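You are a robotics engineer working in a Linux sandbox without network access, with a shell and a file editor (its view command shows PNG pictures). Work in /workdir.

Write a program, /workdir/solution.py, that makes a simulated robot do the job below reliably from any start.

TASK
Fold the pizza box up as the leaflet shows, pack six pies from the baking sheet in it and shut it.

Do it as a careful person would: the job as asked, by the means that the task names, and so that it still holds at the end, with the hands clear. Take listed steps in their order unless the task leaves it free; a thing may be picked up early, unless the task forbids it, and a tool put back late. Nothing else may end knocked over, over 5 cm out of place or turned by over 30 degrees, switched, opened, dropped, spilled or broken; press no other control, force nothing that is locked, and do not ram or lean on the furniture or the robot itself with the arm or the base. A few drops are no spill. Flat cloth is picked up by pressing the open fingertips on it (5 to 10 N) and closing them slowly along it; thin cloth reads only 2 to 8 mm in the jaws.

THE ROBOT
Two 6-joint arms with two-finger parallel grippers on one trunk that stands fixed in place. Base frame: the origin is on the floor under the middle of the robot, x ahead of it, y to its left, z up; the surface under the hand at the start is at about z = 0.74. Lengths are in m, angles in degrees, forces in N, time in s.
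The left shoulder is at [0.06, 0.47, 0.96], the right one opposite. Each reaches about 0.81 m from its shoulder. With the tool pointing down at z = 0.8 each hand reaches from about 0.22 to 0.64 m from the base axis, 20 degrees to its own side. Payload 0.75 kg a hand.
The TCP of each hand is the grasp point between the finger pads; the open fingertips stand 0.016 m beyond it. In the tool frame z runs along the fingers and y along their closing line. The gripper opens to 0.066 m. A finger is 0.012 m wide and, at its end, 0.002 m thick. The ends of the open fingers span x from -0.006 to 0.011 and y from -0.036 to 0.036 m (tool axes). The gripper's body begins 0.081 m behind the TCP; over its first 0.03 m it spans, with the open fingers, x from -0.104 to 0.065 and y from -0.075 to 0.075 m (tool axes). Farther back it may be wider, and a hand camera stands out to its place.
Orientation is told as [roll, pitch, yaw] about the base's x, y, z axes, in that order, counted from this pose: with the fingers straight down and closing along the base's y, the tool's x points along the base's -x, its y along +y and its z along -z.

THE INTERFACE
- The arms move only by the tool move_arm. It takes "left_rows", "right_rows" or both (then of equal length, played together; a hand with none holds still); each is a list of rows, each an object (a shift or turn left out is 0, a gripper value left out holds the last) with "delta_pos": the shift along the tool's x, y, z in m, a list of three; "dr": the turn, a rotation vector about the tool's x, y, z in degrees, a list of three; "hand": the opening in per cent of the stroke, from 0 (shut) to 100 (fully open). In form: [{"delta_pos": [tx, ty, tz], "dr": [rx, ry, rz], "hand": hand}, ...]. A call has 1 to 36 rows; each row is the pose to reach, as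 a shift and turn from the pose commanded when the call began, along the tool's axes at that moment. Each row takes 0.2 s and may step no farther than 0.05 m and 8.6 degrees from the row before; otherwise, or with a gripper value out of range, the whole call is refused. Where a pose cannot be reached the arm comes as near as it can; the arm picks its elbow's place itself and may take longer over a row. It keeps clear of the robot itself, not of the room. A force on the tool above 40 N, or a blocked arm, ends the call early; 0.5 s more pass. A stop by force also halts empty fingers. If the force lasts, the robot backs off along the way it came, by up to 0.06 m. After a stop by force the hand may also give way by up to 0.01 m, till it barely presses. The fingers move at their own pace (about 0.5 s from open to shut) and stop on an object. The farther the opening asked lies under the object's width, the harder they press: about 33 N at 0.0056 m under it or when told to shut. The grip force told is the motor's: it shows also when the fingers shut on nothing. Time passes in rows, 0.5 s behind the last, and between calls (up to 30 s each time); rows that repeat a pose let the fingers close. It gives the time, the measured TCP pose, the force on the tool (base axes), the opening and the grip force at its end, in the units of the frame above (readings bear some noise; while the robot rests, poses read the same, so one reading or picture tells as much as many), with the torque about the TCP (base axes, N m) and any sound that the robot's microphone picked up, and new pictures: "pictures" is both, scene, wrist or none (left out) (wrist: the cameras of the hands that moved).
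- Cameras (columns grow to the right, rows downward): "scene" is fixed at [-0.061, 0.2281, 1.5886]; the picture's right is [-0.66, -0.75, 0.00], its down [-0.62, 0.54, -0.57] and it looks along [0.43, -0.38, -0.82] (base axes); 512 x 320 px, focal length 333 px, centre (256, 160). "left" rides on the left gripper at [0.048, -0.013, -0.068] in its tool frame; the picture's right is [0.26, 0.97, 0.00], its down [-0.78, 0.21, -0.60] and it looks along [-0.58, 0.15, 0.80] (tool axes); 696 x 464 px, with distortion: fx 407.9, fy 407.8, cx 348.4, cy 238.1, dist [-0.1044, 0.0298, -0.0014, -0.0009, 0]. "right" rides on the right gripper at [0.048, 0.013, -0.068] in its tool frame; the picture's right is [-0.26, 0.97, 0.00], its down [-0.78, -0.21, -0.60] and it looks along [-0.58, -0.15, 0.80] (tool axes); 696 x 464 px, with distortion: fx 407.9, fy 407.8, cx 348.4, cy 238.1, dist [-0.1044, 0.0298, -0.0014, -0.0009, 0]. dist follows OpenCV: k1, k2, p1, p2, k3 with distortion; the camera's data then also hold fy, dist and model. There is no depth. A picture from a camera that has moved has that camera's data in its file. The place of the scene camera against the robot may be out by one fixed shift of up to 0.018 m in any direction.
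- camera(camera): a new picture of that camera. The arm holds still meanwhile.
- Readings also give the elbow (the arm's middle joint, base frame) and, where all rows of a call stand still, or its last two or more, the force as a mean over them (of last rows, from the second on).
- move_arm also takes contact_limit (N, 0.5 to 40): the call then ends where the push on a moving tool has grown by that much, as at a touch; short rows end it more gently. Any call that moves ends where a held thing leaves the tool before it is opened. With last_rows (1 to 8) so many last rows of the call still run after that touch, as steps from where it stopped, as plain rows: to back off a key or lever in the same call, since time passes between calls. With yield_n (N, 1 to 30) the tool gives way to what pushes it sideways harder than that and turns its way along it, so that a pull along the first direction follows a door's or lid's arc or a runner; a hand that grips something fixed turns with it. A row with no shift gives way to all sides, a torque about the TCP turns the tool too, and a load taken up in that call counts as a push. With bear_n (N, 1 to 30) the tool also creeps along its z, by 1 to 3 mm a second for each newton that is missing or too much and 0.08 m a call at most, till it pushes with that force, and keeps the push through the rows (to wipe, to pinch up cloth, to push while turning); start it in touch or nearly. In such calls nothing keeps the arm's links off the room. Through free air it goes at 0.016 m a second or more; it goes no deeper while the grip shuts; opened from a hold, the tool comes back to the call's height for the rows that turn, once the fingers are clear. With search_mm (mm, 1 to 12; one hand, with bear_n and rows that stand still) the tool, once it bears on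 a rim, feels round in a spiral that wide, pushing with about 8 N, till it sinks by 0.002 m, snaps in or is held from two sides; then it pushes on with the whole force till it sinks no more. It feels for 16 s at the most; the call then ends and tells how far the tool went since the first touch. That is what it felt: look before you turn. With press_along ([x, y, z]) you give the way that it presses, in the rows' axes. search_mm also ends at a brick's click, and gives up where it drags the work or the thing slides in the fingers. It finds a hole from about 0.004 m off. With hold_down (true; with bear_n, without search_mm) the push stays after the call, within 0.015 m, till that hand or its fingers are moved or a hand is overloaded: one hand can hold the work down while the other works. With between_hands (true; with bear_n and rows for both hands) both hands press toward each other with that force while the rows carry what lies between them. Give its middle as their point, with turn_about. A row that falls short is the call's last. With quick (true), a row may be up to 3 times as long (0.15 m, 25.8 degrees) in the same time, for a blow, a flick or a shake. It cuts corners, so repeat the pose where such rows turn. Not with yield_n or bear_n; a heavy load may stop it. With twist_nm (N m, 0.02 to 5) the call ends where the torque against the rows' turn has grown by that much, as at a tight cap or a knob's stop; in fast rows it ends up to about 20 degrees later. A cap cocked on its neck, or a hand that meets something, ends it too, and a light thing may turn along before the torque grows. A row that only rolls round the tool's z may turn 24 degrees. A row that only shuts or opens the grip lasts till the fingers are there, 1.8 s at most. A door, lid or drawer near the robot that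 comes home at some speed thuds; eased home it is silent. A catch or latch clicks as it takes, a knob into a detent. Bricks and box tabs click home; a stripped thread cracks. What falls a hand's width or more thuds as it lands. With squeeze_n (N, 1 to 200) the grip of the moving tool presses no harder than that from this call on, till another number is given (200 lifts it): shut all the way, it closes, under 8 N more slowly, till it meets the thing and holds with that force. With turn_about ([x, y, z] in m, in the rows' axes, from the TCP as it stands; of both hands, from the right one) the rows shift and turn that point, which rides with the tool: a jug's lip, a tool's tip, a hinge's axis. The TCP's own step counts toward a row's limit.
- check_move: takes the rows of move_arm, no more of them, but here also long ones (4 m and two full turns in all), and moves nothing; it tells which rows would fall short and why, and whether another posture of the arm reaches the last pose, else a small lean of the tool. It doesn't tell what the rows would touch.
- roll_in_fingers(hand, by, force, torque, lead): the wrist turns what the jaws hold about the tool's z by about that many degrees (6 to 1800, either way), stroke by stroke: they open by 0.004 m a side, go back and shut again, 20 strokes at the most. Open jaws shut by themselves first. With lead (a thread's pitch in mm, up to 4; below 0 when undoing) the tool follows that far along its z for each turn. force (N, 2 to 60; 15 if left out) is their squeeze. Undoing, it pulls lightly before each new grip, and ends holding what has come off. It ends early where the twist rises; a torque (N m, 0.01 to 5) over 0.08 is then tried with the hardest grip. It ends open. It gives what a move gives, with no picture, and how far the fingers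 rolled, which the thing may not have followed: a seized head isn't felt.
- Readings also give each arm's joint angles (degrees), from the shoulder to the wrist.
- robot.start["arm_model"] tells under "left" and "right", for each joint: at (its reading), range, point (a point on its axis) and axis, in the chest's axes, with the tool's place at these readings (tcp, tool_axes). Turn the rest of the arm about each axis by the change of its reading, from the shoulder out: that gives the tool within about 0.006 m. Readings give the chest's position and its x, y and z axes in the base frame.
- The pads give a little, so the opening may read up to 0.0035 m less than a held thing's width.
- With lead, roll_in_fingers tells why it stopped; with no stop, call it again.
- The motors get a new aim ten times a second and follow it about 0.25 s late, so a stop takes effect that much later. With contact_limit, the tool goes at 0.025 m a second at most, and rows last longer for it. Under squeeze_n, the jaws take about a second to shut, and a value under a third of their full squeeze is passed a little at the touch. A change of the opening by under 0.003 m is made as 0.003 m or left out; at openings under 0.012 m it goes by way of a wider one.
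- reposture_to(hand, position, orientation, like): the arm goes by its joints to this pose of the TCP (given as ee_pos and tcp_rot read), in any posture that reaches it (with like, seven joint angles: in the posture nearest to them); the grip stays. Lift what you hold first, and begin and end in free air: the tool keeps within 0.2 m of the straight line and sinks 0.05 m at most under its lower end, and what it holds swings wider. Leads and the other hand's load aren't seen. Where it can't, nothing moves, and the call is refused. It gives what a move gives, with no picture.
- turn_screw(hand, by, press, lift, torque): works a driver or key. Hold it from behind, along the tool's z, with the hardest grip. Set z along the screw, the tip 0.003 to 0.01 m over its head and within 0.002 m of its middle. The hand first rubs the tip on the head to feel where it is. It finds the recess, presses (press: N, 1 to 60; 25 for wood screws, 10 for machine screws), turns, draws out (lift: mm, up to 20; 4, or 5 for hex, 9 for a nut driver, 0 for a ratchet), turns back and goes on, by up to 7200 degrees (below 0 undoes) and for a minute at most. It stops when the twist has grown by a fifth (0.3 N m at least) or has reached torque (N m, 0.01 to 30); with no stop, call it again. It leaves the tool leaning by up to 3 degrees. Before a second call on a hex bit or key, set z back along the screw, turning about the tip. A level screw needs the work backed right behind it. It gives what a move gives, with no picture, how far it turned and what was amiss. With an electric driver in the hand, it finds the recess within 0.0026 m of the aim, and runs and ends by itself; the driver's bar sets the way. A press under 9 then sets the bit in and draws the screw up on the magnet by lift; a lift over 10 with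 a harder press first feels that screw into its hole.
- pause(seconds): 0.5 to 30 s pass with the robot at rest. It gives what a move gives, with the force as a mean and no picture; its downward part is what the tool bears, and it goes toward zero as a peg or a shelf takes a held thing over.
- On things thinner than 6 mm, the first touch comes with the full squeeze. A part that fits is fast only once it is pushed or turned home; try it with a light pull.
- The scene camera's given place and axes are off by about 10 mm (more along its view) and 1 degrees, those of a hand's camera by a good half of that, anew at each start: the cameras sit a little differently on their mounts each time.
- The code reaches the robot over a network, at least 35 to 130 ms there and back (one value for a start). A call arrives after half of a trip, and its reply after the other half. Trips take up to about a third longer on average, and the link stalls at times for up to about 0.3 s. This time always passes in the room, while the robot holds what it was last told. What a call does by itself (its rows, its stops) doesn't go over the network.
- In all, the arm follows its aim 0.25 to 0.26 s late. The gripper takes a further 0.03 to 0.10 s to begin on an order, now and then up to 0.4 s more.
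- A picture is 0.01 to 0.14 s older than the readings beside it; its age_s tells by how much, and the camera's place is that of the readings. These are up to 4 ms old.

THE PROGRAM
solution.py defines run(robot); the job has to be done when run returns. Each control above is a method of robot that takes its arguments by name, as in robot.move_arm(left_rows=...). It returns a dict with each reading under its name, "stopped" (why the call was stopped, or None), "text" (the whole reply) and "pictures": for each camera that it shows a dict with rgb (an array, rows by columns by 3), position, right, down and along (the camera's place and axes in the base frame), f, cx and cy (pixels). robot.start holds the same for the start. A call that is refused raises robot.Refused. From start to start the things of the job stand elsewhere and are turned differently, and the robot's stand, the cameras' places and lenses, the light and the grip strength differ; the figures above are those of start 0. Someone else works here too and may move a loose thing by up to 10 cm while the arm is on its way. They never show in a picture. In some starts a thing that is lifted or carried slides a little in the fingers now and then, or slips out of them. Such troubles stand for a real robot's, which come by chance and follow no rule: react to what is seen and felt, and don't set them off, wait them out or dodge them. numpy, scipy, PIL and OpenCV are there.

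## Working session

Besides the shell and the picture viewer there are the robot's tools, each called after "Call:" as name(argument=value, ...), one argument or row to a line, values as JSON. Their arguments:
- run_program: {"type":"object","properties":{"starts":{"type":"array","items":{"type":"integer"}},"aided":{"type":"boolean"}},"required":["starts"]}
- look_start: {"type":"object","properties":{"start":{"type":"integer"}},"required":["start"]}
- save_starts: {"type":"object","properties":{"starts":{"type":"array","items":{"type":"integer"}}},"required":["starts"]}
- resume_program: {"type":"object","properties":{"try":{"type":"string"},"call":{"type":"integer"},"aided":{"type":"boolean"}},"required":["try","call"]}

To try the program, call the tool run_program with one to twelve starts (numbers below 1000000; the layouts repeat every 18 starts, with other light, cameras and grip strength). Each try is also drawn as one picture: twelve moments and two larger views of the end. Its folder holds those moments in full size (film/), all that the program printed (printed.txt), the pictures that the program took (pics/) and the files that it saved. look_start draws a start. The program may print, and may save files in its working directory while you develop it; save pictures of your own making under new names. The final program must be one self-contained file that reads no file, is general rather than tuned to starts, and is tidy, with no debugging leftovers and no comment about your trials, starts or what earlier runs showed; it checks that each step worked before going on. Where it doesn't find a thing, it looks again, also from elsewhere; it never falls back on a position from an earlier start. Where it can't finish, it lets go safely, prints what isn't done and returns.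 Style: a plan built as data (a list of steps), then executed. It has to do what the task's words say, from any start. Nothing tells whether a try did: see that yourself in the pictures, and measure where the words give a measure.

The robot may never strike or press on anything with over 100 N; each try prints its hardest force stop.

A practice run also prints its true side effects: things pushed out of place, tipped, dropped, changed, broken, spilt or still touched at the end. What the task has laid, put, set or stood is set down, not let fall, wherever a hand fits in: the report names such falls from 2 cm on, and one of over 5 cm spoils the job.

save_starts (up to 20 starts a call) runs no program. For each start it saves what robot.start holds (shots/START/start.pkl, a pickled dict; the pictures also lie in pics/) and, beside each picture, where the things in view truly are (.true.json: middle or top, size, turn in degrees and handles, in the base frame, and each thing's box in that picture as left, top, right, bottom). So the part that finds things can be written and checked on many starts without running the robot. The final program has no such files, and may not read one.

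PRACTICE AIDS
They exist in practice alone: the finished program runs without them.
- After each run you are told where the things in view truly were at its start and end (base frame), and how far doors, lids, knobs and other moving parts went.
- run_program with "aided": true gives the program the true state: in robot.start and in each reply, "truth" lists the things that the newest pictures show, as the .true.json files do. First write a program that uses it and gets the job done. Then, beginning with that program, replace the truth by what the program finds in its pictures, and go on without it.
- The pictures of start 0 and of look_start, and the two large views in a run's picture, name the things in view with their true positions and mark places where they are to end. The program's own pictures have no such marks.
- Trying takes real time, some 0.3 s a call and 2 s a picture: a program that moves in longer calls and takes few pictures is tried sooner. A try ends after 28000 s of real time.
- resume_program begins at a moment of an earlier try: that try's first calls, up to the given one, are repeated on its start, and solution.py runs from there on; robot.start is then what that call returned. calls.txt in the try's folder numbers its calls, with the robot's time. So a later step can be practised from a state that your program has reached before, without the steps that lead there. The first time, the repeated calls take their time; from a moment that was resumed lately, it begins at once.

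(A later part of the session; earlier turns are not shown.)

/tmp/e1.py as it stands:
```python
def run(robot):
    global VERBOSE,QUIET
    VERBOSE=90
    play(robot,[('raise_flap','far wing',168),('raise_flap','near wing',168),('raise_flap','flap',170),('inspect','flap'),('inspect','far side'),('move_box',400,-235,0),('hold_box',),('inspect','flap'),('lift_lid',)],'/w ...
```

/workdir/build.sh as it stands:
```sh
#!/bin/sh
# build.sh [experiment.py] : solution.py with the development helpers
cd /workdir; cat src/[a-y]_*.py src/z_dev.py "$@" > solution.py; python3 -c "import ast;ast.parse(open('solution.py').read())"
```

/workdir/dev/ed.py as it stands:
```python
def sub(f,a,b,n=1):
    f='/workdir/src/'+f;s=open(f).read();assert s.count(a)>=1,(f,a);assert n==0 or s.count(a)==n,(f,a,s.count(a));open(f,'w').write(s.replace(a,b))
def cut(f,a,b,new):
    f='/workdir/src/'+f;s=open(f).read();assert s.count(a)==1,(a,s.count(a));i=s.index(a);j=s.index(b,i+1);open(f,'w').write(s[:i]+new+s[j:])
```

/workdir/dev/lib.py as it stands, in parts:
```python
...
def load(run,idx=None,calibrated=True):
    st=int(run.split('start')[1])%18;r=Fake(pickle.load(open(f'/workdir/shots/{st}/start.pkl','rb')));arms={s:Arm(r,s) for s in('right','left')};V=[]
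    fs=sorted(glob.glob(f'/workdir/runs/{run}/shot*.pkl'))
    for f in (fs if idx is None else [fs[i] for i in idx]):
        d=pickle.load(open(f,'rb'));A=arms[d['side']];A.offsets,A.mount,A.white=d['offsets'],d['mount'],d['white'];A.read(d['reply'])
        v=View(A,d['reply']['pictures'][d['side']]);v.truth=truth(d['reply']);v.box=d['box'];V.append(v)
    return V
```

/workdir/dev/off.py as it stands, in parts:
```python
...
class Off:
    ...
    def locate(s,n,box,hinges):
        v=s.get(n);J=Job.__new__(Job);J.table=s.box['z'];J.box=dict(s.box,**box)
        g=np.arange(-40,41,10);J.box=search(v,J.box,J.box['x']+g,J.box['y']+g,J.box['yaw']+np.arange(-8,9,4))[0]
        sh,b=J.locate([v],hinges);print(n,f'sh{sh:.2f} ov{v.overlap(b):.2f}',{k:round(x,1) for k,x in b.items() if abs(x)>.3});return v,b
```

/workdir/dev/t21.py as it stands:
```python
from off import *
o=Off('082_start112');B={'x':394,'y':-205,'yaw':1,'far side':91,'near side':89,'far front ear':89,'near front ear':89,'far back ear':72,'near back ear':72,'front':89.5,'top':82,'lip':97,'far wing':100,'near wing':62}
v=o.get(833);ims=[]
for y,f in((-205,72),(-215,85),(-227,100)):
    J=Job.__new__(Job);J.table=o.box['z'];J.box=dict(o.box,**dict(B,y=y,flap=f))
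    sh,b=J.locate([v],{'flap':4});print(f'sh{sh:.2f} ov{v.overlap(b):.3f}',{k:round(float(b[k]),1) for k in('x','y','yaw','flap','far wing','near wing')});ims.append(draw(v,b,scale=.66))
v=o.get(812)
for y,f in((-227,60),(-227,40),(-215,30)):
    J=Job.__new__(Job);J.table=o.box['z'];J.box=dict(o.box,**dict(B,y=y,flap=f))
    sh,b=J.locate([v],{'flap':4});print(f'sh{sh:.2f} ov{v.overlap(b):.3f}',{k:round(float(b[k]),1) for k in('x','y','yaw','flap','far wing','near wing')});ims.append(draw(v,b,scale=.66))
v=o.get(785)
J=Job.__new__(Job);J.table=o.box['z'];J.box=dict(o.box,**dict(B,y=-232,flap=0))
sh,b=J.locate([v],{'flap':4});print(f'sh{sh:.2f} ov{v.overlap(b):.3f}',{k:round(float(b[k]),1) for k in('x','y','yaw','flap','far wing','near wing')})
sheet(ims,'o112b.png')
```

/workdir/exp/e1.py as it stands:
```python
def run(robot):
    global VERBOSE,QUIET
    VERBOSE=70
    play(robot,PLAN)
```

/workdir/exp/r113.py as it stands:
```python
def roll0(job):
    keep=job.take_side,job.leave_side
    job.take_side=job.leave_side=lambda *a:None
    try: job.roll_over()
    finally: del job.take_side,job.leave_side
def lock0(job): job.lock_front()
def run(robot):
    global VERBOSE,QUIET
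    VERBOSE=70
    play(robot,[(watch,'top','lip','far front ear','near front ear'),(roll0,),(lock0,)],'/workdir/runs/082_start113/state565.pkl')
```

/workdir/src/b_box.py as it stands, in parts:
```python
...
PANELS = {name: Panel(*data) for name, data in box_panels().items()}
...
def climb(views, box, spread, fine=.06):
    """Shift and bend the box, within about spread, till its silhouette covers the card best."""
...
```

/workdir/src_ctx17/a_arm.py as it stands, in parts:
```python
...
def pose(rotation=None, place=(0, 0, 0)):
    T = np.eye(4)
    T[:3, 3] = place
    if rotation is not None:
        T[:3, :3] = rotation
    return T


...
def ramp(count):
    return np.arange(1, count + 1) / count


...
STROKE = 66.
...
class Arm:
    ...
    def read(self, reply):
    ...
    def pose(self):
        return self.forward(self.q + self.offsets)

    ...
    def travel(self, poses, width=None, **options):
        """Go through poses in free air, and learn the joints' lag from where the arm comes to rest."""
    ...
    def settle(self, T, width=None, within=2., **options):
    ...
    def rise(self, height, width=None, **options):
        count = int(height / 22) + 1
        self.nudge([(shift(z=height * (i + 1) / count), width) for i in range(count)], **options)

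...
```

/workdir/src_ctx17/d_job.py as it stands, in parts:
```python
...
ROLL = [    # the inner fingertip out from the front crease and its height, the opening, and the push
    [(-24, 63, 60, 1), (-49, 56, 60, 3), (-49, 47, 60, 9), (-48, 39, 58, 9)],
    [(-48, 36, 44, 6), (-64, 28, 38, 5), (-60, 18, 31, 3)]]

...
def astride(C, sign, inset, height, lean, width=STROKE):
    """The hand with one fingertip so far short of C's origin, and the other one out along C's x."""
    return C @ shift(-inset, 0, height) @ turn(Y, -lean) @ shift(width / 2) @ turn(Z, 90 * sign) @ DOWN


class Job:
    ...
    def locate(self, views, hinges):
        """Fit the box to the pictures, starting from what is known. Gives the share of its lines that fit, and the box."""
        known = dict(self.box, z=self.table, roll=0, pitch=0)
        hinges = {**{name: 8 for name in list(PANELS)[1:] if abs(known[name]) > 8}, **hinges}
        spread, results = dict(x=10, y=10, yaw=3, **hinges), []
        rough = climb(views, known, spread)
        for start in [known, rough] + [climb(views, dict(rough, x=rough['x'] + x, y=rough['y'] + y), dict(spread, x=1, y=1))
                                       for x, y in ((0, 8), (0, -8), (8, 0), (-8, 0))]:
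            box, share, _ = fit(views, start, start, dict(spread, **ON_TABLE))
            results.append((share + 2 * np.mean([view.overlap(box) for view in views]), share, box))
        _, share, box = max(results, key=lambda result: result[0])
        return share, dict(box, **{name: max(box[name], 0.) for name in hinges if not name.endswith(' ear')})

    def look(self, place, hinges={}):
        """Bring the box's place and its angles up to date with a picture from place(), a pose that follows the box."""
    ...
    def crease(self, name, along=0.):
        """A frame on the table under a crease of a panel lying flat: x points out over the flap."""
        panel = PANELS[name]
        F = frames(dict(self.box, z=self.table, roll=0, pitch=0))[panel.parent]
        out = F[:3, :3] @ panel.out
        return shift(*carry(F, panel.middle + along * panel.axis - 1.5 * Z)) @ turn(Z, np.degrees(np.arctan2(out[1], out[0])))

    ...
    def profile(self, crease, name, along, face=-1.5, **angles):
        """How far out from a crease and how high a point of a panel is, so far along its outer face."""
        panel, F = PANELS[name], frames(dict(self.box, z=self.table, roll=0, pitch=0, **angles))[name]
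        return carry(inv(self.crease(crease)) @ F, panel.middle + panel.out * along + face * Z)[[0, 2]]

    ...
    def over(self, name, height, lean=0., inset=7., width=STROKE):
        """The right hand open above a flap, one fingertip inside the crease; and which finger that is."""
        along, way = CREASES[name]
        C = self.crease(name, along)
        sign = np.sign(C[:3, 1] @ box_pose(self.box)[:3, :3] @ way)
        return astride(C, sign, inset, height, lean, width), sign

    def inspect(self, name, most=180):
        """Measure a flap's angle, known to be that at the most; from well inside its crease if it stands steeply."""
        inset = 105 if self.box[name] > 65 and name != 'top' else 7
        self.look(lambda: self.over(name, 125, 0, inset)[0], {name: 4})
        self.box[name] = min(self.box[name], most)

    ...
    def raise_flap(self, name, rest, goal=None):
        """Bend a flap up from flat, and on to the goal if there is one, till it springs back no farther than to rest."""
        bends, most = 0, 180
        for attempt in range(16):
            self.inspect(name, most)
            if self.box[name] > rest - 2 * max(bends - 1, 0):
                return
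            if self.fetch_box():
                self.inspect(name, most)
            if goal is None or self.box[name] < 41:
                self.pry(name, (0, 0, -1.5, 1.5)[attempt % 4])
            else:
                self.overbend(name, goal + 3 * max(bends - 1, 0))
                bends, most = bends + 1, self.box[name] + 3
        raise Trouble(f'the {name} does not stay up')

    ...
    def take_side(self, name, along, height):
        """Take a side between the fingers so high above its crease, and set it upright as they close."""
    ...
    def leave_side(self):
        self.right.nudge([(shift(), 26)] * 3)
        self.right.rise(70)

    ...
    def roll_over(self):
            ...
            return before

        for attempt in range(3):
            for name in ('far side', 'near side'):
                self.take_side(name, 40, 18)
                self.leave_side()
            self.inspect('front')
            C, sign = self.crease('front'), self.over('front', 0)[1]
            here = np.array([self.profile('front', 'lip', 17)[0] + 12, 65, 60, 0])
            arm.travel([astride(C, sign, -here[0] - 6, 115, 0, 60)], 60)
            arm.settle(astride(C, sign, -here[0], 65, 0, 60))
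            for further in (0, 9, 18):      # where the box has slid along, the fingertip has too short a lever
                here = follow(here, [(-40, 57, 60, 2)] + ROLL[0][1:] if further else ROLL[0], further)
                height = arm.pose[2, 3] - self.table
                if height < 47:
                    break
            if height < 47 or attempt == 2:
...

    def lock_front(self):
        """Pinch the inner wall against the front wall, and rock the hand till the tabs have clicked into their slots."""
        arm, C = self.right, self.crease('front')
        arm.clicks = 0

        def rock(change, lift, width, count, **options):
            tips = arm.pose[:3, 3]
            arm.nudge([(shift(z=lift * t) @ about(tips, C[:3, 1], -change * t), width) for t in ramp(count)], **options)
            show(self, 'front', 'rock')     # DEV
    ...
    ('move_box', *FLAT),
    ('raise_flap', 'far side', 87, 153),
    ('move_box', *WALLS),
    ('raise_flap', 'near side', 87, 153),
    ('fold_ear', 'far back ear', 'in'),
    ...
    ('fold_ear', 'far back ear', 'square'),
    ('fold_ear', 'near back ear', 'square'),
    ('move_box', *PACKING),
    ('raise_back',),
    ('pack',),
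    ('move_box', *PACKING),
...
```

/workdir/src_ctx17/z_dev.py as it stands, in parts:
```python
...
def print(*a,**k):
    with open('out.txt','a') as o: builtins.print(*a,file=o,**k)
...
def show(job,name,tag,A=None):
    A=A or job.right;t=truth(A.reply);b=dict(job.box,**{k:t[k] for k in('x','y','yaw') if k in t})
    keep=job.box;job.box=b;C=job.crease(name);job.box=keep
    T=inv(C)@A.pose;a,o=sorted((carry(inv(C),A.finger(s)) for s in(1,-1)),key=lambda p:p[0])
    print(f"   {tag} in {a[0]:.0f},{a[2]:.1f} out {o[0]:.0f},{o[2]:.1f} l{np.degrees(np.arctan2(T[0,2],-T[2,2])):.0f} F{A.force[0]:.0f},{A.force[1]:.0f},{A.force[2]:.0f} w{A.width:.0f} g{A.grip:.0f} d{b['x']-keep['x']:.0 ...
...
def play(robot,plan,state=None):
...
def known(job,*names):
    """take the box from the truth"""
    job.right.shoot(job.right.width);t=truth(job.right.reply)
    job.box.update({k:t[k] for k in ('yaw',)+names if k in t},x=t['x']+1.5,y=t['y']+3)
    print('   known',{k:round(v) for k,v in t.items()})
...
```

Call:
resume_program(
  try="082_start113",
  call=565,
  aided=true,
)

```text
start 113: the program ran to its end; ended at 1231 s after 45 calls; force stops 4, the hardest at 48 N; side effects: none; picture: runs/084_start113/film.png
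truly, at the start (base frame, m): pizza box middle [0.393, -0.109, 0.741], turned -163.0 degrees; pie middle [0.472, 0.185, 0.755], turned 154.0 degrees; pizza box inside top [0.393, -0.111, 0.743], turned -163.0 degrees; pie middle [0.487, 0.267, 0.755], turned -95.0 degrees; pie middle [0.636, 0.157, 0.755], turned 80.0 degrees; pie middle [0.65, 0.238, 0.755], turned -169.0 degrees; pie middle [0.554, 0.171, 0.755], turned 117.0 degrees; pie middle [0.568, 0.253, 0.755], turned -132.0 degrees; baking sheet middle [0.561, 0.212, 0.744], turned 80.0 degrees; pizza box right front ear middle [0.232, -0.021, 0.741], turned to -0.0 degrees (shut 90.0, open 0.0); pizza box right side middle [0.272, -0.147, 0.741], turned to 0.0 degrees (shut 90.0, open 0.0); pizza box front wall middle [0.353, 0.017, 0.741], turned to -0.0 degrees (shut 90.0, open 0.0); pizza box wall top middle [0.344, 0.044, 0.741], turned to -0.0 degrees (shut 90.0, open 0.0); pizza box inner wall middle [0.336, 0.072, 0.741], turned to 0.0 degrees (shut 90.0, open 0.0); pizza box left front ear middle [0.474, 0.055, 0.741], turned to -0.0 degrees (shut 90.0, open 0.0); pizza box right back ear middle [0.311, -0.273, 0.741], turned to 0.0 degrees (shut 90.0, open 0.0)
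truly, at the end (base frame, m): pizza box middle [0.392, -0.492, 0.742], turned -179.0 degrees; pie middle [0.472, 0.185, 0.755], turned 154.0 degrees; pizza box inside top [0.392, -0.494, 0.743], turned -179.0 degrees; pie middle [0.487, 0.267, 0.755], turned -95.0 degrees; pie middle [0.636, 0.157, 0.755], turned 80.0 degrees; pie middle [0.65, 0.238, 0.755], turned -169.0 degrees; pie middle [0.554, 0.171, 0.755], turned 117.0 degrees; pie middle [0.568, 0.253, 0.755], turned -132.0 degrees; pizza box inner wall middle [0.39, -0.342, 0.785], turned to 22.4 degrees (shut 90.0, open 0.0); pizza box wall top middle [0.39, -0.336, 0.758], turned to 67.9 degrees (shut 90.0, open 0.0); pizza box front wall middle [0.39, -0.361, 0.748], turned to 14.2 degrees (shut 90.0, open 0.0); pizza box right front ear middle [0.317, -0.384, 0.768], turned to 77.7 degrees (shut 90.0, open 0.0); pizza box left front ear middle [0.466, -0.378, 0.768], turned to 69.9 degrees (shut 90.0, open 0.0); pizza box right side middle [0.29, -0.493, 0.767], turned to 88.5 degrees (shut 90.0, open 0.0); pizza box left side middle [0.494, -0.491, 0.767], turned to 87.2 degrees (shut 90.0, open 0.0); pizza box left back ear middle [0.468, -0.604, 0.769], turned to 72.1 degrees (shut 90.0, open 0.0)
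truly, parts that move: pizza box right front ear turns from 90 (shut) to 0 (open) degrees: -0 at the start, -27.8 to 132 on the way, 77.7 at the end; pizza box right side turns from 90 (shut) to 0 (open) degrees: 0 at the start, 0 to 148 on the way, 88.5 at the end; pizza box front wall turns from 90 (shut) to 0 (open) degrees: -0 at the start, -0.9 to 87.6 on the way, 14.2 at the end; pizza box wall top turns from 90 (shut) to 0 (open) degrees: -0 at the start, -0 to 126.6 on the way, 67.9 at the end; pizza box inner wall turns from 90 (shut) to 0 (open) degrees: 0 at the start, -3.3 to 59.8 on the way, 22.4 at the end; pizza box left front ear turns from 90 (shut) to 0 (open) degrees: -0 at the start, -28.1 to 118.5 on the way, 69.9 at the end; pizza box right back ear turns from 90 (shut) to 0 (open) degrees: 0 at the start, -28.3 to 112.9 on the way, 65.2 at the end; pizza box right lid wing turns from 90 (shut) to 0 (open) degrees: 0 at the start, 0 to 0.1 on the way, 0.1 at the end
TROUBLE the tabs of the front wall have not clicked home 610
```

```bash
cd /workdir; cut -c1-170 runs/084_start113/out.txt
```

```text
== watch top lip far front ear near front ear @ 565 07:23
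== roll0 @ 565 07:23
 look0 sh0.78 ov0.96 at 392,-331,1 err[6.2 1.7 1.2 0.9] front=51/46.3
   roll in 6,59.1 out 66,59.0 l-0 F5,5,-1 w60 g0 d-6,-27,-1 a59.3 top=92.7 lip=2.1 far front ear=85.4 near front ear=86.3 
   roll in -17,55.1 out 43,55.1 l0 F4,5,2 w60 g0 d-6,-27,-1 a81.0 top=94.3 lip=2.5 far front ear=106.5 near front ear=102.1 
   roll in -19,52.2 out 41,52.5 l0 F-8,-2,26 w60 g0 d-6,-27,-1 a83.3 top=95.6 lip=6.0 far front ear=108.9 near front ear=104.7 
   # 574 stopped in row 8 (right hand): the force on the tool passed its limit 
   roll in -19,52.2 out 39,52.3 l0 F-2,-1,6 w58 g1 d-6,-27,-1 a83.2 top=95.2 lip=6.9 far front ear=108.4 near front ear=90.1  the force on the tool passed 
   roll in -11,59.2 out 50,59.7 l0 F-0,0,-3 w60 g0 d-2,-34,-1 a68.8 top=94.3 lip=3.3 far front ear=87.9 near front ear=88.0 
   roll in -15,58.1 out 45,58.8 l1 F5,5,-1 w60 g0 d-4,-38,-1 a67.7 top=97.8 lip=3.5 far front ear=87.8 near front ear=87.9 
   roll in -16,54.5 out 44,55.1 l1 F-5,-2,23 w60 g1 d-4,-38,-1 a68.7 top=95.2 lip=12.1 far front ear=88.5 near front ear=88.5 
   roll in -17,53.9 out 42,54.4 l0 F-11,-6,34 w58 g3 d-4,-38,-1 a69.0 top=92.3 lip=16.5 far front ear=88.5 near front ear=88.6 
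   roll in -15,60.3 out 45,60.8 l0 F1,2,-2 w61 g0 d-3,-39,-1 a66.4 top=94.1 lip=5.8 far front ear=87.6 near front ear=87.8 
   roll in -21,58.7 out 39,59.0 l0 F4,4,-2 w60 g0 d-4,-43,-1 a67.4 top=96.6 lip=6.2 far front ear=87.8 near front ear=87.8 
   roll in -22,54.8 out 38,55.3 l0 F-6,-3,21 w61 g1 d-4,-43,-1 a68.3 top=92.5 lip=16.2 far front ear=88.5 near front ear=88.6 
   roll in -23,52.7 out 36,53.3 l1 F-12,-6,32 w59 g3 d-4,-43,-1 a69.3 top=81.2 lip=32.0 far front ear=88.6 near front ear=88.7 
 look1 sh0.61 ov0.94 at 384,-367,0 err[-1.  13.9 -0.6 -0.6] front=62/49.8
 look3 sh0.75 ov0.96 at 391,-381,2 err[ 6.1  0.2 -0.1  0.6] front=52/49.8
 look4 sh0.79 ov0.97 at 391,-378,1 err[ 6.4  2.7 -0.3  0.4] front=52/49.8
   roll in -1,59.8 out 58,59.5 l-0 F3,4,-2 w60 g0 d-7,-22,-0 a58.5 top=88.0 lip=13.3 far front ear=85.7 near front ear=86.4 
   roll in -21,54.0 out 38,53.9 l-0 F4,4,1 w59 g0 d-7,-25,-0 a76.2 top=89.7 lip=14.2 far front ear=104.2 near front ear=100.6 
   roll in -24,50.6 out 36,50.7 l0 F-6,-1,23 w60 g0 d-7,-25,-0 a79.0 top=88.7 lip=19.8 far front ear=106.2 near front ear=103.2 
   # 597 stopped in row 8 (right hand): the force on the tool passed its limit 
   roll in -24,50.8 out 42,51.1 l0 F1,2,6 w66 g0 d-6,-26,-0 a79.1 top=88.4 lip=20.0 far front ear=105.9 near front ear=89.0  the force on the tool passed 
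   roll in -24,57.7 out 36,57.6 l-0 F-1,0,-3 w60 g0 d-3,-24,-1 a67.8 top=89.7 lip=15.7 far front ear=87.8 near front ear=87.9 
   roll in -30,57.1 out 30,57.2 l0 F5,3,-1 w60 g0 d-4,-28,-0 a67.4 top=91.0 lip=16.0 far front ear=88.0 near front ear=88.0 
   roll in -32,52.4 out 29,52.3 l-0 F-1,0,18 w60 g0 d-4,-28,-0 a69.0 top=82.5 lip=30.2 far front ear=88.8 near front ear=88.9 
   roll in -33,47.3 out 25,47.1 l-0 F-5,-2,24 w58 g0 d-4,-27,-0 a72.2 top=59.6 lip=59.8 far front ear=90.5 near front ear=91.5 
   roll in -33,57.7 out 27,57.5 l-0 F-1,-0,-4 w61 g0 d-2,-27,-1 a49.8 top=75.9 lip=28.0 far front ear=85.0 near front ear=85.9 
   roll in -42,56.4 out 18,56.3 l-0 F6,3,-2 w61 g0 d-2,-27,-1 a49.8 top=75.9 lip=28.0 far front ear=85.0 near front ear=85.9 
   roll in -41,48.6 out 20,48.8 l0 F1,2,9 w61 g1 d-2,-27,-1 a44.7 top=86.5 lip=28.1 far front ear=84.3 near front ear=85.1 
   roll in -30,40.8 out 28,41.1 l0 F-0,3,9 w58 g2 d-3,-34,-0 a31.0 top=92.2 lip=28.7 far front ear=82.8 near front ear=82.8 
   roll in -10,36.8 out 33,37.0 l0 F2,2,5 w43 g1 d-1,-54,-0 a23.5 top=94.3 lip=29.2 far front ear=80.7 near front ear=80.7 
   roll in -1,31.3 out 37,31.4 l0 F1,3,4 w38 g0 d-2,-79,-1 a14.9 top=95.2 lip=30.2 far front ear=75.6 near front ear=78.1 
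   roll in 9,22.0 out 42,22.2 l0 F1,2,5 w32 g0 d-2,-86,-1 a2.3 top=98.5 lip=31.6 far front ear=71.1 near front ear=78.1 
== lock0 @ 608 07:26
   shut in 53,23.4 out 55,23.4 l0 F-2,2,10 w2 g34 d1,-114,-0 a0.0 top=67.9 lip=22.3 far front ear=69.9 near front ear=77.7 
TROUBLE the tabs of the front wall have not clicked home
== end @ 610
```

```bash
cd /workdir; cat > exp/r113.py <<'E'
MORE=10
def roll0(job):
    self,arm=job,job.right
    def follow(before, stops):
        for after in np.array(stops,float):
            path = [before + (after - before) * t for t in ramp(8)]
            path = [(astride(C, sign, -out, high, 0, width), width, -force * Z) for out, high, width, force in path]
            if not arm.follow(path, step=4, squeeze_n=200) and after[1] < 30:
                arm.follow(path[-1:], step=4, squeeze_n=200)
            show(self, 'front', 'roll')
            before = after
        return before
    for name in ('far side', 'near side'):
        self.take_side(name, 40, 18)
        self.leave_side()
    self.inspect('front')
    m=MORE
    C, sign = self.crease('front'), self.over('front', 0)[1]
    here = np.array([self.profile('front', 'lip', 17+m)[0] + 12, 65+.85*m, 60, 0])
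    arm.travel([astride(C, sign, -here[0] - 6, 120, 0, 60)], 60)
    arm.settle(astride(C, sign, -here[0], here[1], 0, 60))
    show(self,'front','start')
    here=follow(here,[(-24-.8*m,63+.65*m,60,1),(-49-m,56+.2*m,62,3),(-49-m,47,64,9),(-48-m,39,62,9)])
    follow(here,[(-48-m, 36, 44+m/2, 6), (-64-m/2, 28, 38, 5), (-60-m/2, 18, 31, 3)])
def lock0(job): job.lock_front()
def run(robot):
    global VERBOSE,QUIET
    VERBOSE=70
    play(robot,[(watch,'top','lip','far front ear','near front ear'),(roll0,),(lock0,)],'/workdir/runs/082_start113/state565.pkl')
E
./build.sh exp/r113.py
```

```text
(no output)
```

Call:
resume_program(
  try="082_start113",
  call=565,
  aided=true,
)

```text
start 113: the program ran to its end; ended at 1188 s after 31 calls; force stops 0; side effects: none; picture: runs/085_start113/film.png
truly, at the start (base frame, m): pizza box middle [0.393, -0.109, 0.741], turned -163.0 degrees; pie middle [0.472, 0.185, 0.755], turned 154.0 degrees; pizza box inside top [0.393, -0.111, 0.743], turned -163.0 degrees; pie middle [0.487, 0.267, 0.755], turned -95.0 degrees; pie middle [0.636, 0.157, 0.755], turned 80.0 degrees; pie middle [0.65, 0.238, 0.755], turned -169.0 degrees; pie middle [0.554, 0.171, 0.755], turned 117.0 degrees; pie middle [0.568, 0.253, 0.755], turned -132.0 degrees; baking sheet middle [0.561, 0.212, 0.744], turned 80.0 degrees; pizza box right front ear middle [0.232, -0.021, 0.741], turned to -0.0 degrees (shut 90.0, open 0.0); pizza box right side middle [0.272, -0.147, 0.741], turned to 0.0 degrees (shut 90.0, open 0.0); pizza box front wall middle [0.353, 0.017, 0.741], turned to -0.0 degrees (shut 90.0, open 0.0); pizza box wall top middle [0.344, 0.044, 0.741], turned to -0.0 degrees (shut 90.0, open 0.0);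 pizza box inner wall middle [0.336, 0.072, 0.741], turned to 0.0 degrees (shut 90.0, open 0.0); pizza box left front ear middle [0.474, 0.055, 0.741], turned to -0.0 degrees (shut 90.0, open 0.0); pizza box right back ear middle [0.311, -0.273, 0.741], turned to 0.0 degrees (shut 90.0, open 0.0)
truly, at the end (base frame, m): pizza box middle [0.387, -0.384, 0.742], turned -179.0 degrees; pizza box inside top [0.387, -0.386, 0.743], turned -179.0 degrees; pie middle [0.487, 0.267, 0.755], turned -95.0 degrees; pie middle [0.636, 0.157, 0.755], turned 80.0 degrees; pie middle [0.65, 0.238, 0.755], turned -169.0 degrees; pie middle [0.554, 0.171, 0.755], turned 117.0 degrees; pie middle [0.568, 0.253, 0.755], turned -132.0 degrees; pizza box wall top middle [0.386, -0.28, 0.793], turned to 82.6 degrees (shut 90.0, open 0.0); pizza box inner wall middle [0.386, -0.284, 0.768], turned to 96.5 degrees (shut 90.0, open 0.0); pizza box front wall middle [0.386, -0.277, 0.767], turned to 89.5 degrees (shut 90.0, open 0.0); pizza box left side middle [0.489, -0.383, 0.767], turned to 90.2 degrees (shut 90.0, open 0.0); pizza box right side middle [0.286, -0.385, 0.767], turned to 89.7 degrees (shut 90.0, open 0.0); pizza box left back ear middle [0.463, -0.495, 0.767], turned to 72.3 degrees (shut 90.0, open 0.0); pizza box right back ear middle [0.313, -0.5, 0.767], turned to 65.2 degrees (shut 90.0, open 0.0); pizza box back wall middle [0.389, -0.516, 0.741], turned to -0.0 degrees (shut 90.0, open 0.0); pizza box lid middle [0.39, -0.643, 0.741], turned to 0.0 degrees (shut 90.0, open 0.0)
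truly, parts that move: pizza box right front ear turns from 90 (shut) to 0 (open) degrees: -0 at the start, -0 to 95.3 on the way, 89.6 at the end; pizza box right side turns from 90 (shut) to 0 (open) degrees: 0 at the start, 0 to 92 on the way, 89.7 at the end; pizza box front wall turns from 90 (shut) to 0 (open) degrees: -0 at the start, -0 to 90.6 on the way, 89.5 at the end; pizza box wall top turns from 90 (shut) to 0 (open) degrees: -0 at the start, -0 to 97.4 on the way, 82.6 at the end; pizza box inner wall turns from 90 (shut) to 0 (open) degrees: 0 at the start, 0 to 109.1 on the way, 96.5 at the end; pizza box left front ear turns from 90 (shut) to 0 (open) degrees: -0 at the start, -0 to 97.4 on the way, 89.6 at the end; pizza box right back ear turns from 90 (shut) to 0 (open) degrees: 0 at the start, 0 to 65.2 on the way, 65.2 at the end; pizza box left side turns from 90 (shut) to 0 (open) degrees: 87.1 at the start, 86 to 92 on the way, 90.2 at the end
```

```bash
cd /workdir; cut -c1-150 $(ls -d runs/* | tail -1)/out.txt | sed 's/ front ear//g'
```

```text
== watch top lip far near @ 565 07:29
== roll0 @ 565 07:29
   take in 3,11.2 out 5,11.3 l3 F7,3,-3 w2 g33 d-11,3,-1 t1 a91.6 top=64.7 lip=0.5 far=88.3 near=85.3 
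   take in -6,20.2 out -4,20.3 l4 F-3,-1,3 w2 g33 d-4,1,-1 t1 a92.0 top=64.7 lip=0.5 far=84.3 near=89.0 
 look0 sh0.77 ov0.95 at 396,-334,1 err[ 7.  -1.  -0.7  1. ] front=48/46.3
   start in 36,72.4 out 95,72.4 l0 F-5,-4,0 w60 g0 d-7,1,-1 a46.3 top=64.7 lip=0.5 far=84.2 near=85.4 
   roll in -7,70.3 out 53,70.4 l0 F5,4,-2 w60 g0 d-7,-24,-1 a59.6 top=86.6 lip=1.5 far=85.5 near=86.3 
   roll in -29,58.7 out 33,59.0 l0 F5,4,-0 w63 g0 d-8,-29,-1 a75.5 top=93.5 lip=3.6 far=97.4 near=94.1 
   roll in -34,46.9 out 30,46.4 l-0 F-4,-4,16 w63 g1 d-8,-29,-1 a79.5 top=83.0 lip=30.2 far=96.6 near=95.3 
   roll in -33,41.7 out 30,41.3 l-0 F-3,-3,23 w63 g2 d-8,-29,-1 a81.2 top=72.1 lip=49.2 far=96.2 near=94.9 
   roll in -32,38.3 out 18,38.3 l-0 F-3,-1,11 w50 g1 d-7,-27,-1 a82.2 top=67.1 lip=59.0 far=94.3 near=89.2 
   roll in -33,29.4 out 5,29.7 l0 F1,2,5 w37 g2 d-7,-35,-1 a87.5 top=90.8 lip=41.9 far=89.5 near=89.5 
   roll in -26,16.5 out 3,16.5 l-0 F-2,-1,5 w29 g1 d-7,-39,-1 a88.6 top=97.4 lip=54.3 far=89.6 near=89.5 
== lock0 @ 587 07:31
   shut in -19,16.2 out 2,16.2 l-0 F-1,0,9 w22 g31 d-8,-42,-1 a88.8 top=95.7 lip=64.3 far=89.6 near=89.5 
   rock in -19,14.9 out 3,16.9 l5 F2,2,11 w23 g33 d-8,-42,-1 a88.8 top=95.1 lip=65.2 far=89.6 near=89.5 
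   rock in -20,14.8 out 4,19.5 l11 F3,4,15 w25 g33 d-8,-42,-1 a90.6 top=88.2 lip=72.6 far=92.4 near=92.3 
   rock in -6,15.9 out 3,16.8 l6 F-4,-0,8 w9 g33 d-9,-48,0 a90.4 top=71.1 lip=109.1 far=89.8 near=89.9 
   rock in -6,15.2 out 3,16.1 l6 F-4,-0,5 w9 g12 d-9,-48,0 a90.0 top=79.2 lip=101.2 far=89.6 near=89.6 
   # 593 heard: click, click
   rock in -6,13.7 out 5,15.7 l10 F0,1,13 w12 g11 d-9,-48,0 a90.5 top=82.1 lip=98.4 far=90.0 near=90.0 
   rock in -20,18.2 out 13,18.6 l1 F-5,-3,1 w32 g0 d-9,-50,0 a89.5 top=82.6 lip=96.5 far=89.6 near=89.6 
== end @ 596
```

```bash
cd /workdir; cat dev/reg.py; python3 - <<'E'
import sys; sys.path.insert(0,'dev')
from ed import *
sub('d_job.py',"""    [(-24, 63, 60, 1), (-49, 56, 60, 3), (-49, 47, 60, 9), (-48, 39, 58, 9)],
    [(-48, 36, 44, 6), (-64, 28, 38, 5), (-60, 18, 31, 3)]]""",
"""    [(-57, 57.5, 62, 3), (-57, 47, 63, 9), (-56, 39, 61, 9)],
    [(-56, 36, 48, 6), (-68, 28, 38, 5), (-64, 18, 31, 3)]]""")
cut('d_job.py',"            here = np.array([self.profile('front', 'lip', 17)[0] + 12, 65, 60, 0])","    def lock_front",
"""            out, high = self.profile('front', 'lip', 28)
            here = np.array([out + 12, np.clip(high + 1, 64, 73), 60, 0])
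            arm.travel([astride(C, sign, -here[0] - 6, 120, 0, 60)], 60)
            arm.settle(astride(C, sign, -here[0], here[1], 0, 60))
            for first, further, due in (((-30, here[1] - 3.5, 60, 1), 0, 47), ((-48, 58, 60, 2), 8, 50.5)):
                here = follow(here, [first] + ROLL[0], further)
                if arm.pose[2, 3] - self.table < due or further and attempt == 2:       # else the ears prop the inner wall
                    return follow(here, ROLL[1], further)
            arm.rise(80, STROKE)
            self.raise_flap('front', 52)

""")
sub('d_job.py',"""        hinges = {**{name: 8 for name in list(PANELS)[1:] if abs(known[name]) > 8}, **hinges}
        spread, results = dict(x=10, y=10, yaw=3, **hinges), []
        rough = climb(views, known, spread)
        for start in [known, rough] + [climb(views, dict(rough, x=rough['x'] + x, y=rough['y'] + y), dict(spread, x=1, y=1))
                                       for x, y in ((0, 8), (0, -8), (8, 0), (-8, 0))]:
""","""        lower = [{name: known[name] - less} for name in hinges for less in (15, 30) if known[name] > 65]
        hinges = {**{name: 8 for name in list(PANELS)[1:] if abs(known[name]) > 8}, **hinges}
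        spread, results = dict(x=10, y=10, yaw=3, **hinges), []
        rough = climb(views, known, spread)
        others = lower + [dict(x=rough['x'] + x, y=rough['y'] + y) for x, y in ((0, 8), (0, -8), (8, 0), (-8, 0))]
        for start in [known, rough] + [climb(views, {**rough, **other}, {**spread, **dict.fromkeys(other, 1)}) for other in others]:
""")
sub('d_job.py',"if goal is None or self.box[name] < 41:","if goal is None or self.box[name] < (47 if name == 'flap' else 41):")
sub('d_job.py',"('raise_flap', 'far side', 87, 153)","('raise_flap', 'far side', 89, 153)")
sub('d_job.py',"('raise_flap', 'near side', 87, 153)","('raise_flap', 'near side', 89, 153)")
sub('d_job.py',"""    ('fold_ear', 'near back ear', 'square'),
""","""    ('fold_ear', 'near back ear', 'square'),
    ('raise_flap', 'far wing', 91, 168),
    ('raise_flap', 'flap', 97, 173),
""")
E
sed -n '/def roll_over/,/def lock_front/p' src/d_job.py; cd dev; python3 t21.py | cut -c1-130 | head -3
```

```text
# re-run locate on logged shots: reg.py RUN hinge idx...
from lib import *
def again(run,idx,hinge):
    for i,v in zip(idx,load(run,idx)):
        J=Job.__new__(Job);J.box=v.box;J.table=pickle.load(open(sorted(glob.glob(f'/workdir/runs/{run}/state*.pkl'))[0],'rb'))['job']['table']
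        share,b=J.locate([v],{hinge:4});t=v.truth
        print(run,i,f"sh{share:.2f} ov{v.overlap(b):.2f}",np.array([b[k]-t.get(k,np.nan) for k in('x','y','yaw')]),f"{hinge} {v.box[hinge]:.0f}>{b[hinge]:.0f}/{t.get(hinge)}")
        yield draw(v,b,scale=.6)
if __name__=='__main__':
    sheet(list(again(sys.argv[1],[int(a) for a in sys.argv[3:]],sys.argv[2])),'reg.png')
    def roll_over(self):
        """Draw the front wall upright by its inner wall, and press that down over the ears."""
        arm = self.right

        def follow(before, stops, further):
            for after in np.array(stops) - [further, 0, 0, 0]:
                path = [before + (after - before) * t for t in ramp(8)]
                path = [(astride(C, sign, -out, high, 0, width), width, -force * Z) for out, high, width, force in path]
                if not arm.follow(path, step=4, squeeze_n=200) and after[1] < 30:
                    arm.follow(path[-1:], step=4, squeeze_n=200)
                show(self, 'front', 'roll')     # DEV
                before = after
            return before

        for attempt in range(3):
            for name in ('far side', 'near side'):
                self.take_side(name, 40, 18)
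                self.leave_side()
            self.inspect('front')
            C, sign = self.crease('front'), self.over('front', 0)[1]
            out, high = self.profile('front', 'lip', 28)
            here = np.array([out + 12, np.clip(high + 1, 64, 73), 60, 0])
            arm.travel([astride(C, sign, -here[0] - 6, 120, 0, 60)], 60)
            arm.settle(astride(C, sign, -here[0], here[1], 0, 60))
            for first, further, due in (((-30, here[1] - 3.5, 60, 1), 0, 47), ((-48, 58, 60, 2), 8, 50.5)):
                here = follow(here, [first] + ROLL[0], further)
                if arm.pose[2, 3] - self.table < due or further and attempt == 2:       # else the ears prop the inner wall
                    return follow(here, ROLL[1], further)
            arm.rise(80, STROKE)
            self.raise_flap('front', 52)

    def lock_front(self):
sh0.84 ov0.990 {'x': 395.4, 'y': -205.7, 'yaw': 0.8, 'flap': 72.4, 'far wing': 97.4, 'near wing': 62.0}
sh0.85 ov0.990 {'x': 394.8, 'y': -205.4, 'yaw': 0.8, 'flap': 73.1, 'far wing': 97.6, 'near wing': 62.0}
sh0.84 ov0.988 {'x': 395.0, 'y': -205.5, 'yaw': 0.8, 'flap': 72.8, 'far wing': 97.5, 'near wing': 62.0}
```

```bash
cd /workdir/dev; nproc; cat > reg2.py <<'E'
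from lib import *
import re
from multiprocessing import Pool
jobs=[]
for f in sorted(glob.glob('/workdir/runs/08[01]_start*/out.txt')+glob.glob('/workdir/runs/079_start54/out.txt')):
    run=f.split('/')[-2]
    for l in open(f):
        m=re.match(r' look(\d+) sh(\S+) ov\S+ at (\S+),(\S+),\S+ err(\[.*\])? ([a-z ]+)=(\d+)/(\S+)\s*$',l)
        if m and int(m[7])>55 and m[8]!='None': jobs.append((run,int(m[1]),m[6],float(m[7]),float(m[8]),float(m[2])))
def one(j):
    run,i,h,seen,true,sh=j;v=load(run,[i])[0]
    if v.box[h]<=65: return None
    J=Job.__new__(Job);J.box=v.box;J.table=pickle.load(open(sorted(glob.glob(f'/workdir/runs/{run}/state*.pkl'))[0],'rb'))['job']['table']
    t=time.process_time();share,b=J.locate([v],{h:8 if 'ear' in h or h=='lid' else 4})
    return j,b[h],share,time.process_time()-t
if __name__=='__main__':
    cv2.setNumThreads(1);print(len(jobs))
    with Pool(4) as p: R=[r for r in p.map(one,jobs,4) if r]
    for j,new,sh,t in R:
        if abs(new-j[3])>3 or abs(new-j[4])>9: print(j,f'new {new:.0f} sh{sh:.2f}')
    print(len(R),np.mean([r[3] for r in R]))
E
time OMP_NUM_THREADS=1 OPENBLAS_NUM_THREADS=1 timeout 560 python3 reg2.py
```

```text
2
558
real	9m20.019s
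user	0m0.604s
sys	0m0.121s
```

```bash
cd /workdir/dev; pkill -f reg2.py; python3 - <<'E'
t=open('reg2.py').read().split("if __name__")[0]+'''
k=int(sys.argv[1]);cv2.setNumThreads(1)
jobs=[j for j in jobs if 'ear' not in j[2].split()]
jobs.sort(key=lambda j:-abs(j[3]-j[4]))
for j in jobs[k::2]:
    r=one(j)
    if r: print(j,f'new {r[1]:.0f} sh{r[2]:.2f} t{r[3]:.1f}',flush=True)
'''
open('reg2.py','w').write(t)
E
export OMP_NUM_THREADS=1 OPENBLAS_NUM_THREADS=1; (timeout 100 python3 reg2.py 0 > /tmp/r0.txt 2>&1 &); timeout 100 python3 reg2.py 1 > /tmp/r1.txt 2>&1; cat /tmp/r0.txt /tmp/r1.txt | sed 's/_start/\//' | tr -d "'(),"
```

```text
080/89 104 lid 140.0 43.7 0.78 new 52 sh0.61 t5.5
079/54 110 lid 116.0 24.3 0.27 new 68 sh0.39 t4.7
080/84 132 lid 113.0 24.1 0.38 new 109 sh0.33 t3.7
080/84 139 lid 112.0 24.1 0.22 new 96 sh0.22 t2.9
080/84 126 lid 110.0 24.1 0.23 new 116 sh0.22 t3.4
080/84 129 lid 106.0 24.1 0.2 new 106 sh0.21 t3.6
080/84 136 lid 102.0 24.1 0.21 new 95 sh0.23 t2.7
080/89 111 lid 117.0 43.7 0.79 new 117 sh0.79 t4.0
079/54 114 lid 94.0 23.4 0.31 new 77 sh0.36 t4.4
079/54 113 lid 94.0 24.3 0.19 new 86 sh0.37 t5.0
080/84 109 lid 79.0 25.8 0.11 new 78 sh0.11 t2.9
079/54 122 lid 74.0 23.3 0.14 new 74 sh0.13 t4.1
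080/84 113 lid 74.0 24.1 0.0 new 74 sh0.00 t1.7
080/84 133 lid 74.0 24.1 0.0 new 74 sh0.00 t1.7
080/84 147 lid 74.0 24.1 0.0 new 74 sh0.00 t1.4
080/89 108 lid 90.0 43.7 0.75 new 90 sh0.75 t3.1
080/89 114 lid 90.0 43.7 0.75 new 90 sh0.75 t4.2
079/54 115 lid 66.0 23.3 0.0 new 76 sh0.00 t1.6
079/54 108 lid 68.0 50.4 0.22 new 68 sh0.22 t2.5
080/54 58 far wing 104.0 90.4 0.84 new 104 sh0.84 t3.4
081/91 126 lid 91.0 79.2 0.55 new 91 sh0.55 t4.5
080/54 79 flap 114.0 103.4 0.72 new 114 sh0.72 t3.5
081/98 77 flap 114.0 103.6 0.77 new 114 sh0.77 t3.6
080/54 19 far side 79.0 88.7 0.45 new 75 sh0.46 t1.6
081/91 125 lid 89.0 79.6 0.55 new 89 sh0.55 t5.3
081/103 46 top 73.0 81.5 0.57 new 73 sh0.57 t3.3
081/91 111 lid 83.0 75.7 0.53 new 83 sh0.53 t5.5
080/89 105 lid 140.0 43.7 0.67 new 110 sh0.64 t4.7
079/54 111 lid 116.0 24.3 0.13 new 111 sh0.11 t4.4
080/84 146 lid 113.0 24.1 0.33 new 112 sh0.33 t3.8
080/84 143 lid 111.0 24.1 0.25 new 111 sh0.26 t3.5
080/84 150 lid 108.0 24.1 0.23 new 85 sh0.35 t3.8
080/84 120 lid 102.0 24.1 0.23 new 88 sh0.35 t3.7
080/84 123 lid 101.0 24.1 0.21 new 108 sh0.30 t3.0
079/54 118 lid 96.0 23.3 0.05 new 80 sh0.10 t3.2
080/84 153 lid 94.0 24.1 0.21 new 65 sh0.00 t1.9
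080/84 116 lid 89.0 24.1 0.12 new 81 sh0.00 t1.8
079/54 119 lid 74.0 23.3 0.08 new 76 sh0.08 t3.1
080/89 113 lid 94.0 43.7 0.76 new 94 sh0.76 t3.5
080/84 117 lid 74.0 24.1 0.0 new 60 sh0.00 t1.5
080/84 140 lid 74.0 24.1 0.0 new 74 sh0.00 t1.5
080/89 106 lid 90.0 43.7 0.77 new 90 sh0.77 t2.7
080/89 112 lid 90.0 43.7 0.79 new 90 sh0.79 t3.9
080/89 107 lid 89.0 43.7 0.76 new 89 sh0.76 t3.1
080/84 107 lid 62.0 26.6 0.35 new 65 sh0.33 t5.8
080/84 111 lid 61.0 25.8 0.25 new 76 sh0.40 t5.9
079/54 63 far wing 102.0 79.8 0.84 new 102 sh0.84 t3.6
080/84 105 lid 70.0 52.7 0.17 new 67 sh0.17 t2.2
081/91 117 lid 92.0 79.5 0.56 new 92 sh0.59 t4.2
081/107 71 flap 113.0 101.5 0.79 new 113 sh0.79 t3.3
080/55 69 flap 114.0 103.5 0.78 new 114 sh0.78 t3.2
081/91 113 lid 91.0 80.7 0.61 new 89 sh0.63 t4.6
080/89 29 near side 77.0 86.2 0.59 new 72 sh0.58 t2.4
080/84 80 flap 95.0 102.8 0.69 new 94 sh0.69 t4.5
```

```bash
cd /workdir/dev; sed -i "s/^jobs=\[j for j in jobs if 'ear' not in j\[2\].split()\]/jobs=[j for j in jobs if abs(j[3]-j[4])<8 and j[4]>70]/; s/^jobs.sort.*/import random;random.seed(1);random.shuffle(jobs)/" reg2.py; export OMP_NUM_THREADS=1 OPENBLAS_NUM_THREADS=1; (timeout 150 python3 reg2.py 0 > /tmp/r0.txt 2>&1 &); cd ..; ./build.sh exp/e1.py; cd dev; timeout 400 python3 fake.py 2>&1 | tail -2; grep -c '!!' /tmp/fk/out.txt; timeout 110 python3 reg2.py 1 > /tmp/r1.txt 2>&1; cat /tmp/r0.txt /tmp/r1.txt | tr -d "'()," | awk '{n=NF; d=$(n-2)-$(n-6); if (d>2||d<-2) print; c++} END{print c}'
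```

```text
TROUBLE the lid does not stay down 686
9
080_start55 104 lid 90.0 91.8 0.79 new 98 sh0.79 t3.0
080_start89 72 far back ear 90.0 93.2 0.89 new 63 sh0.89 t4.2
081_start104 19 far side 92.0 88.9 0.49 new 89 sh0.48 t2.0
75
```

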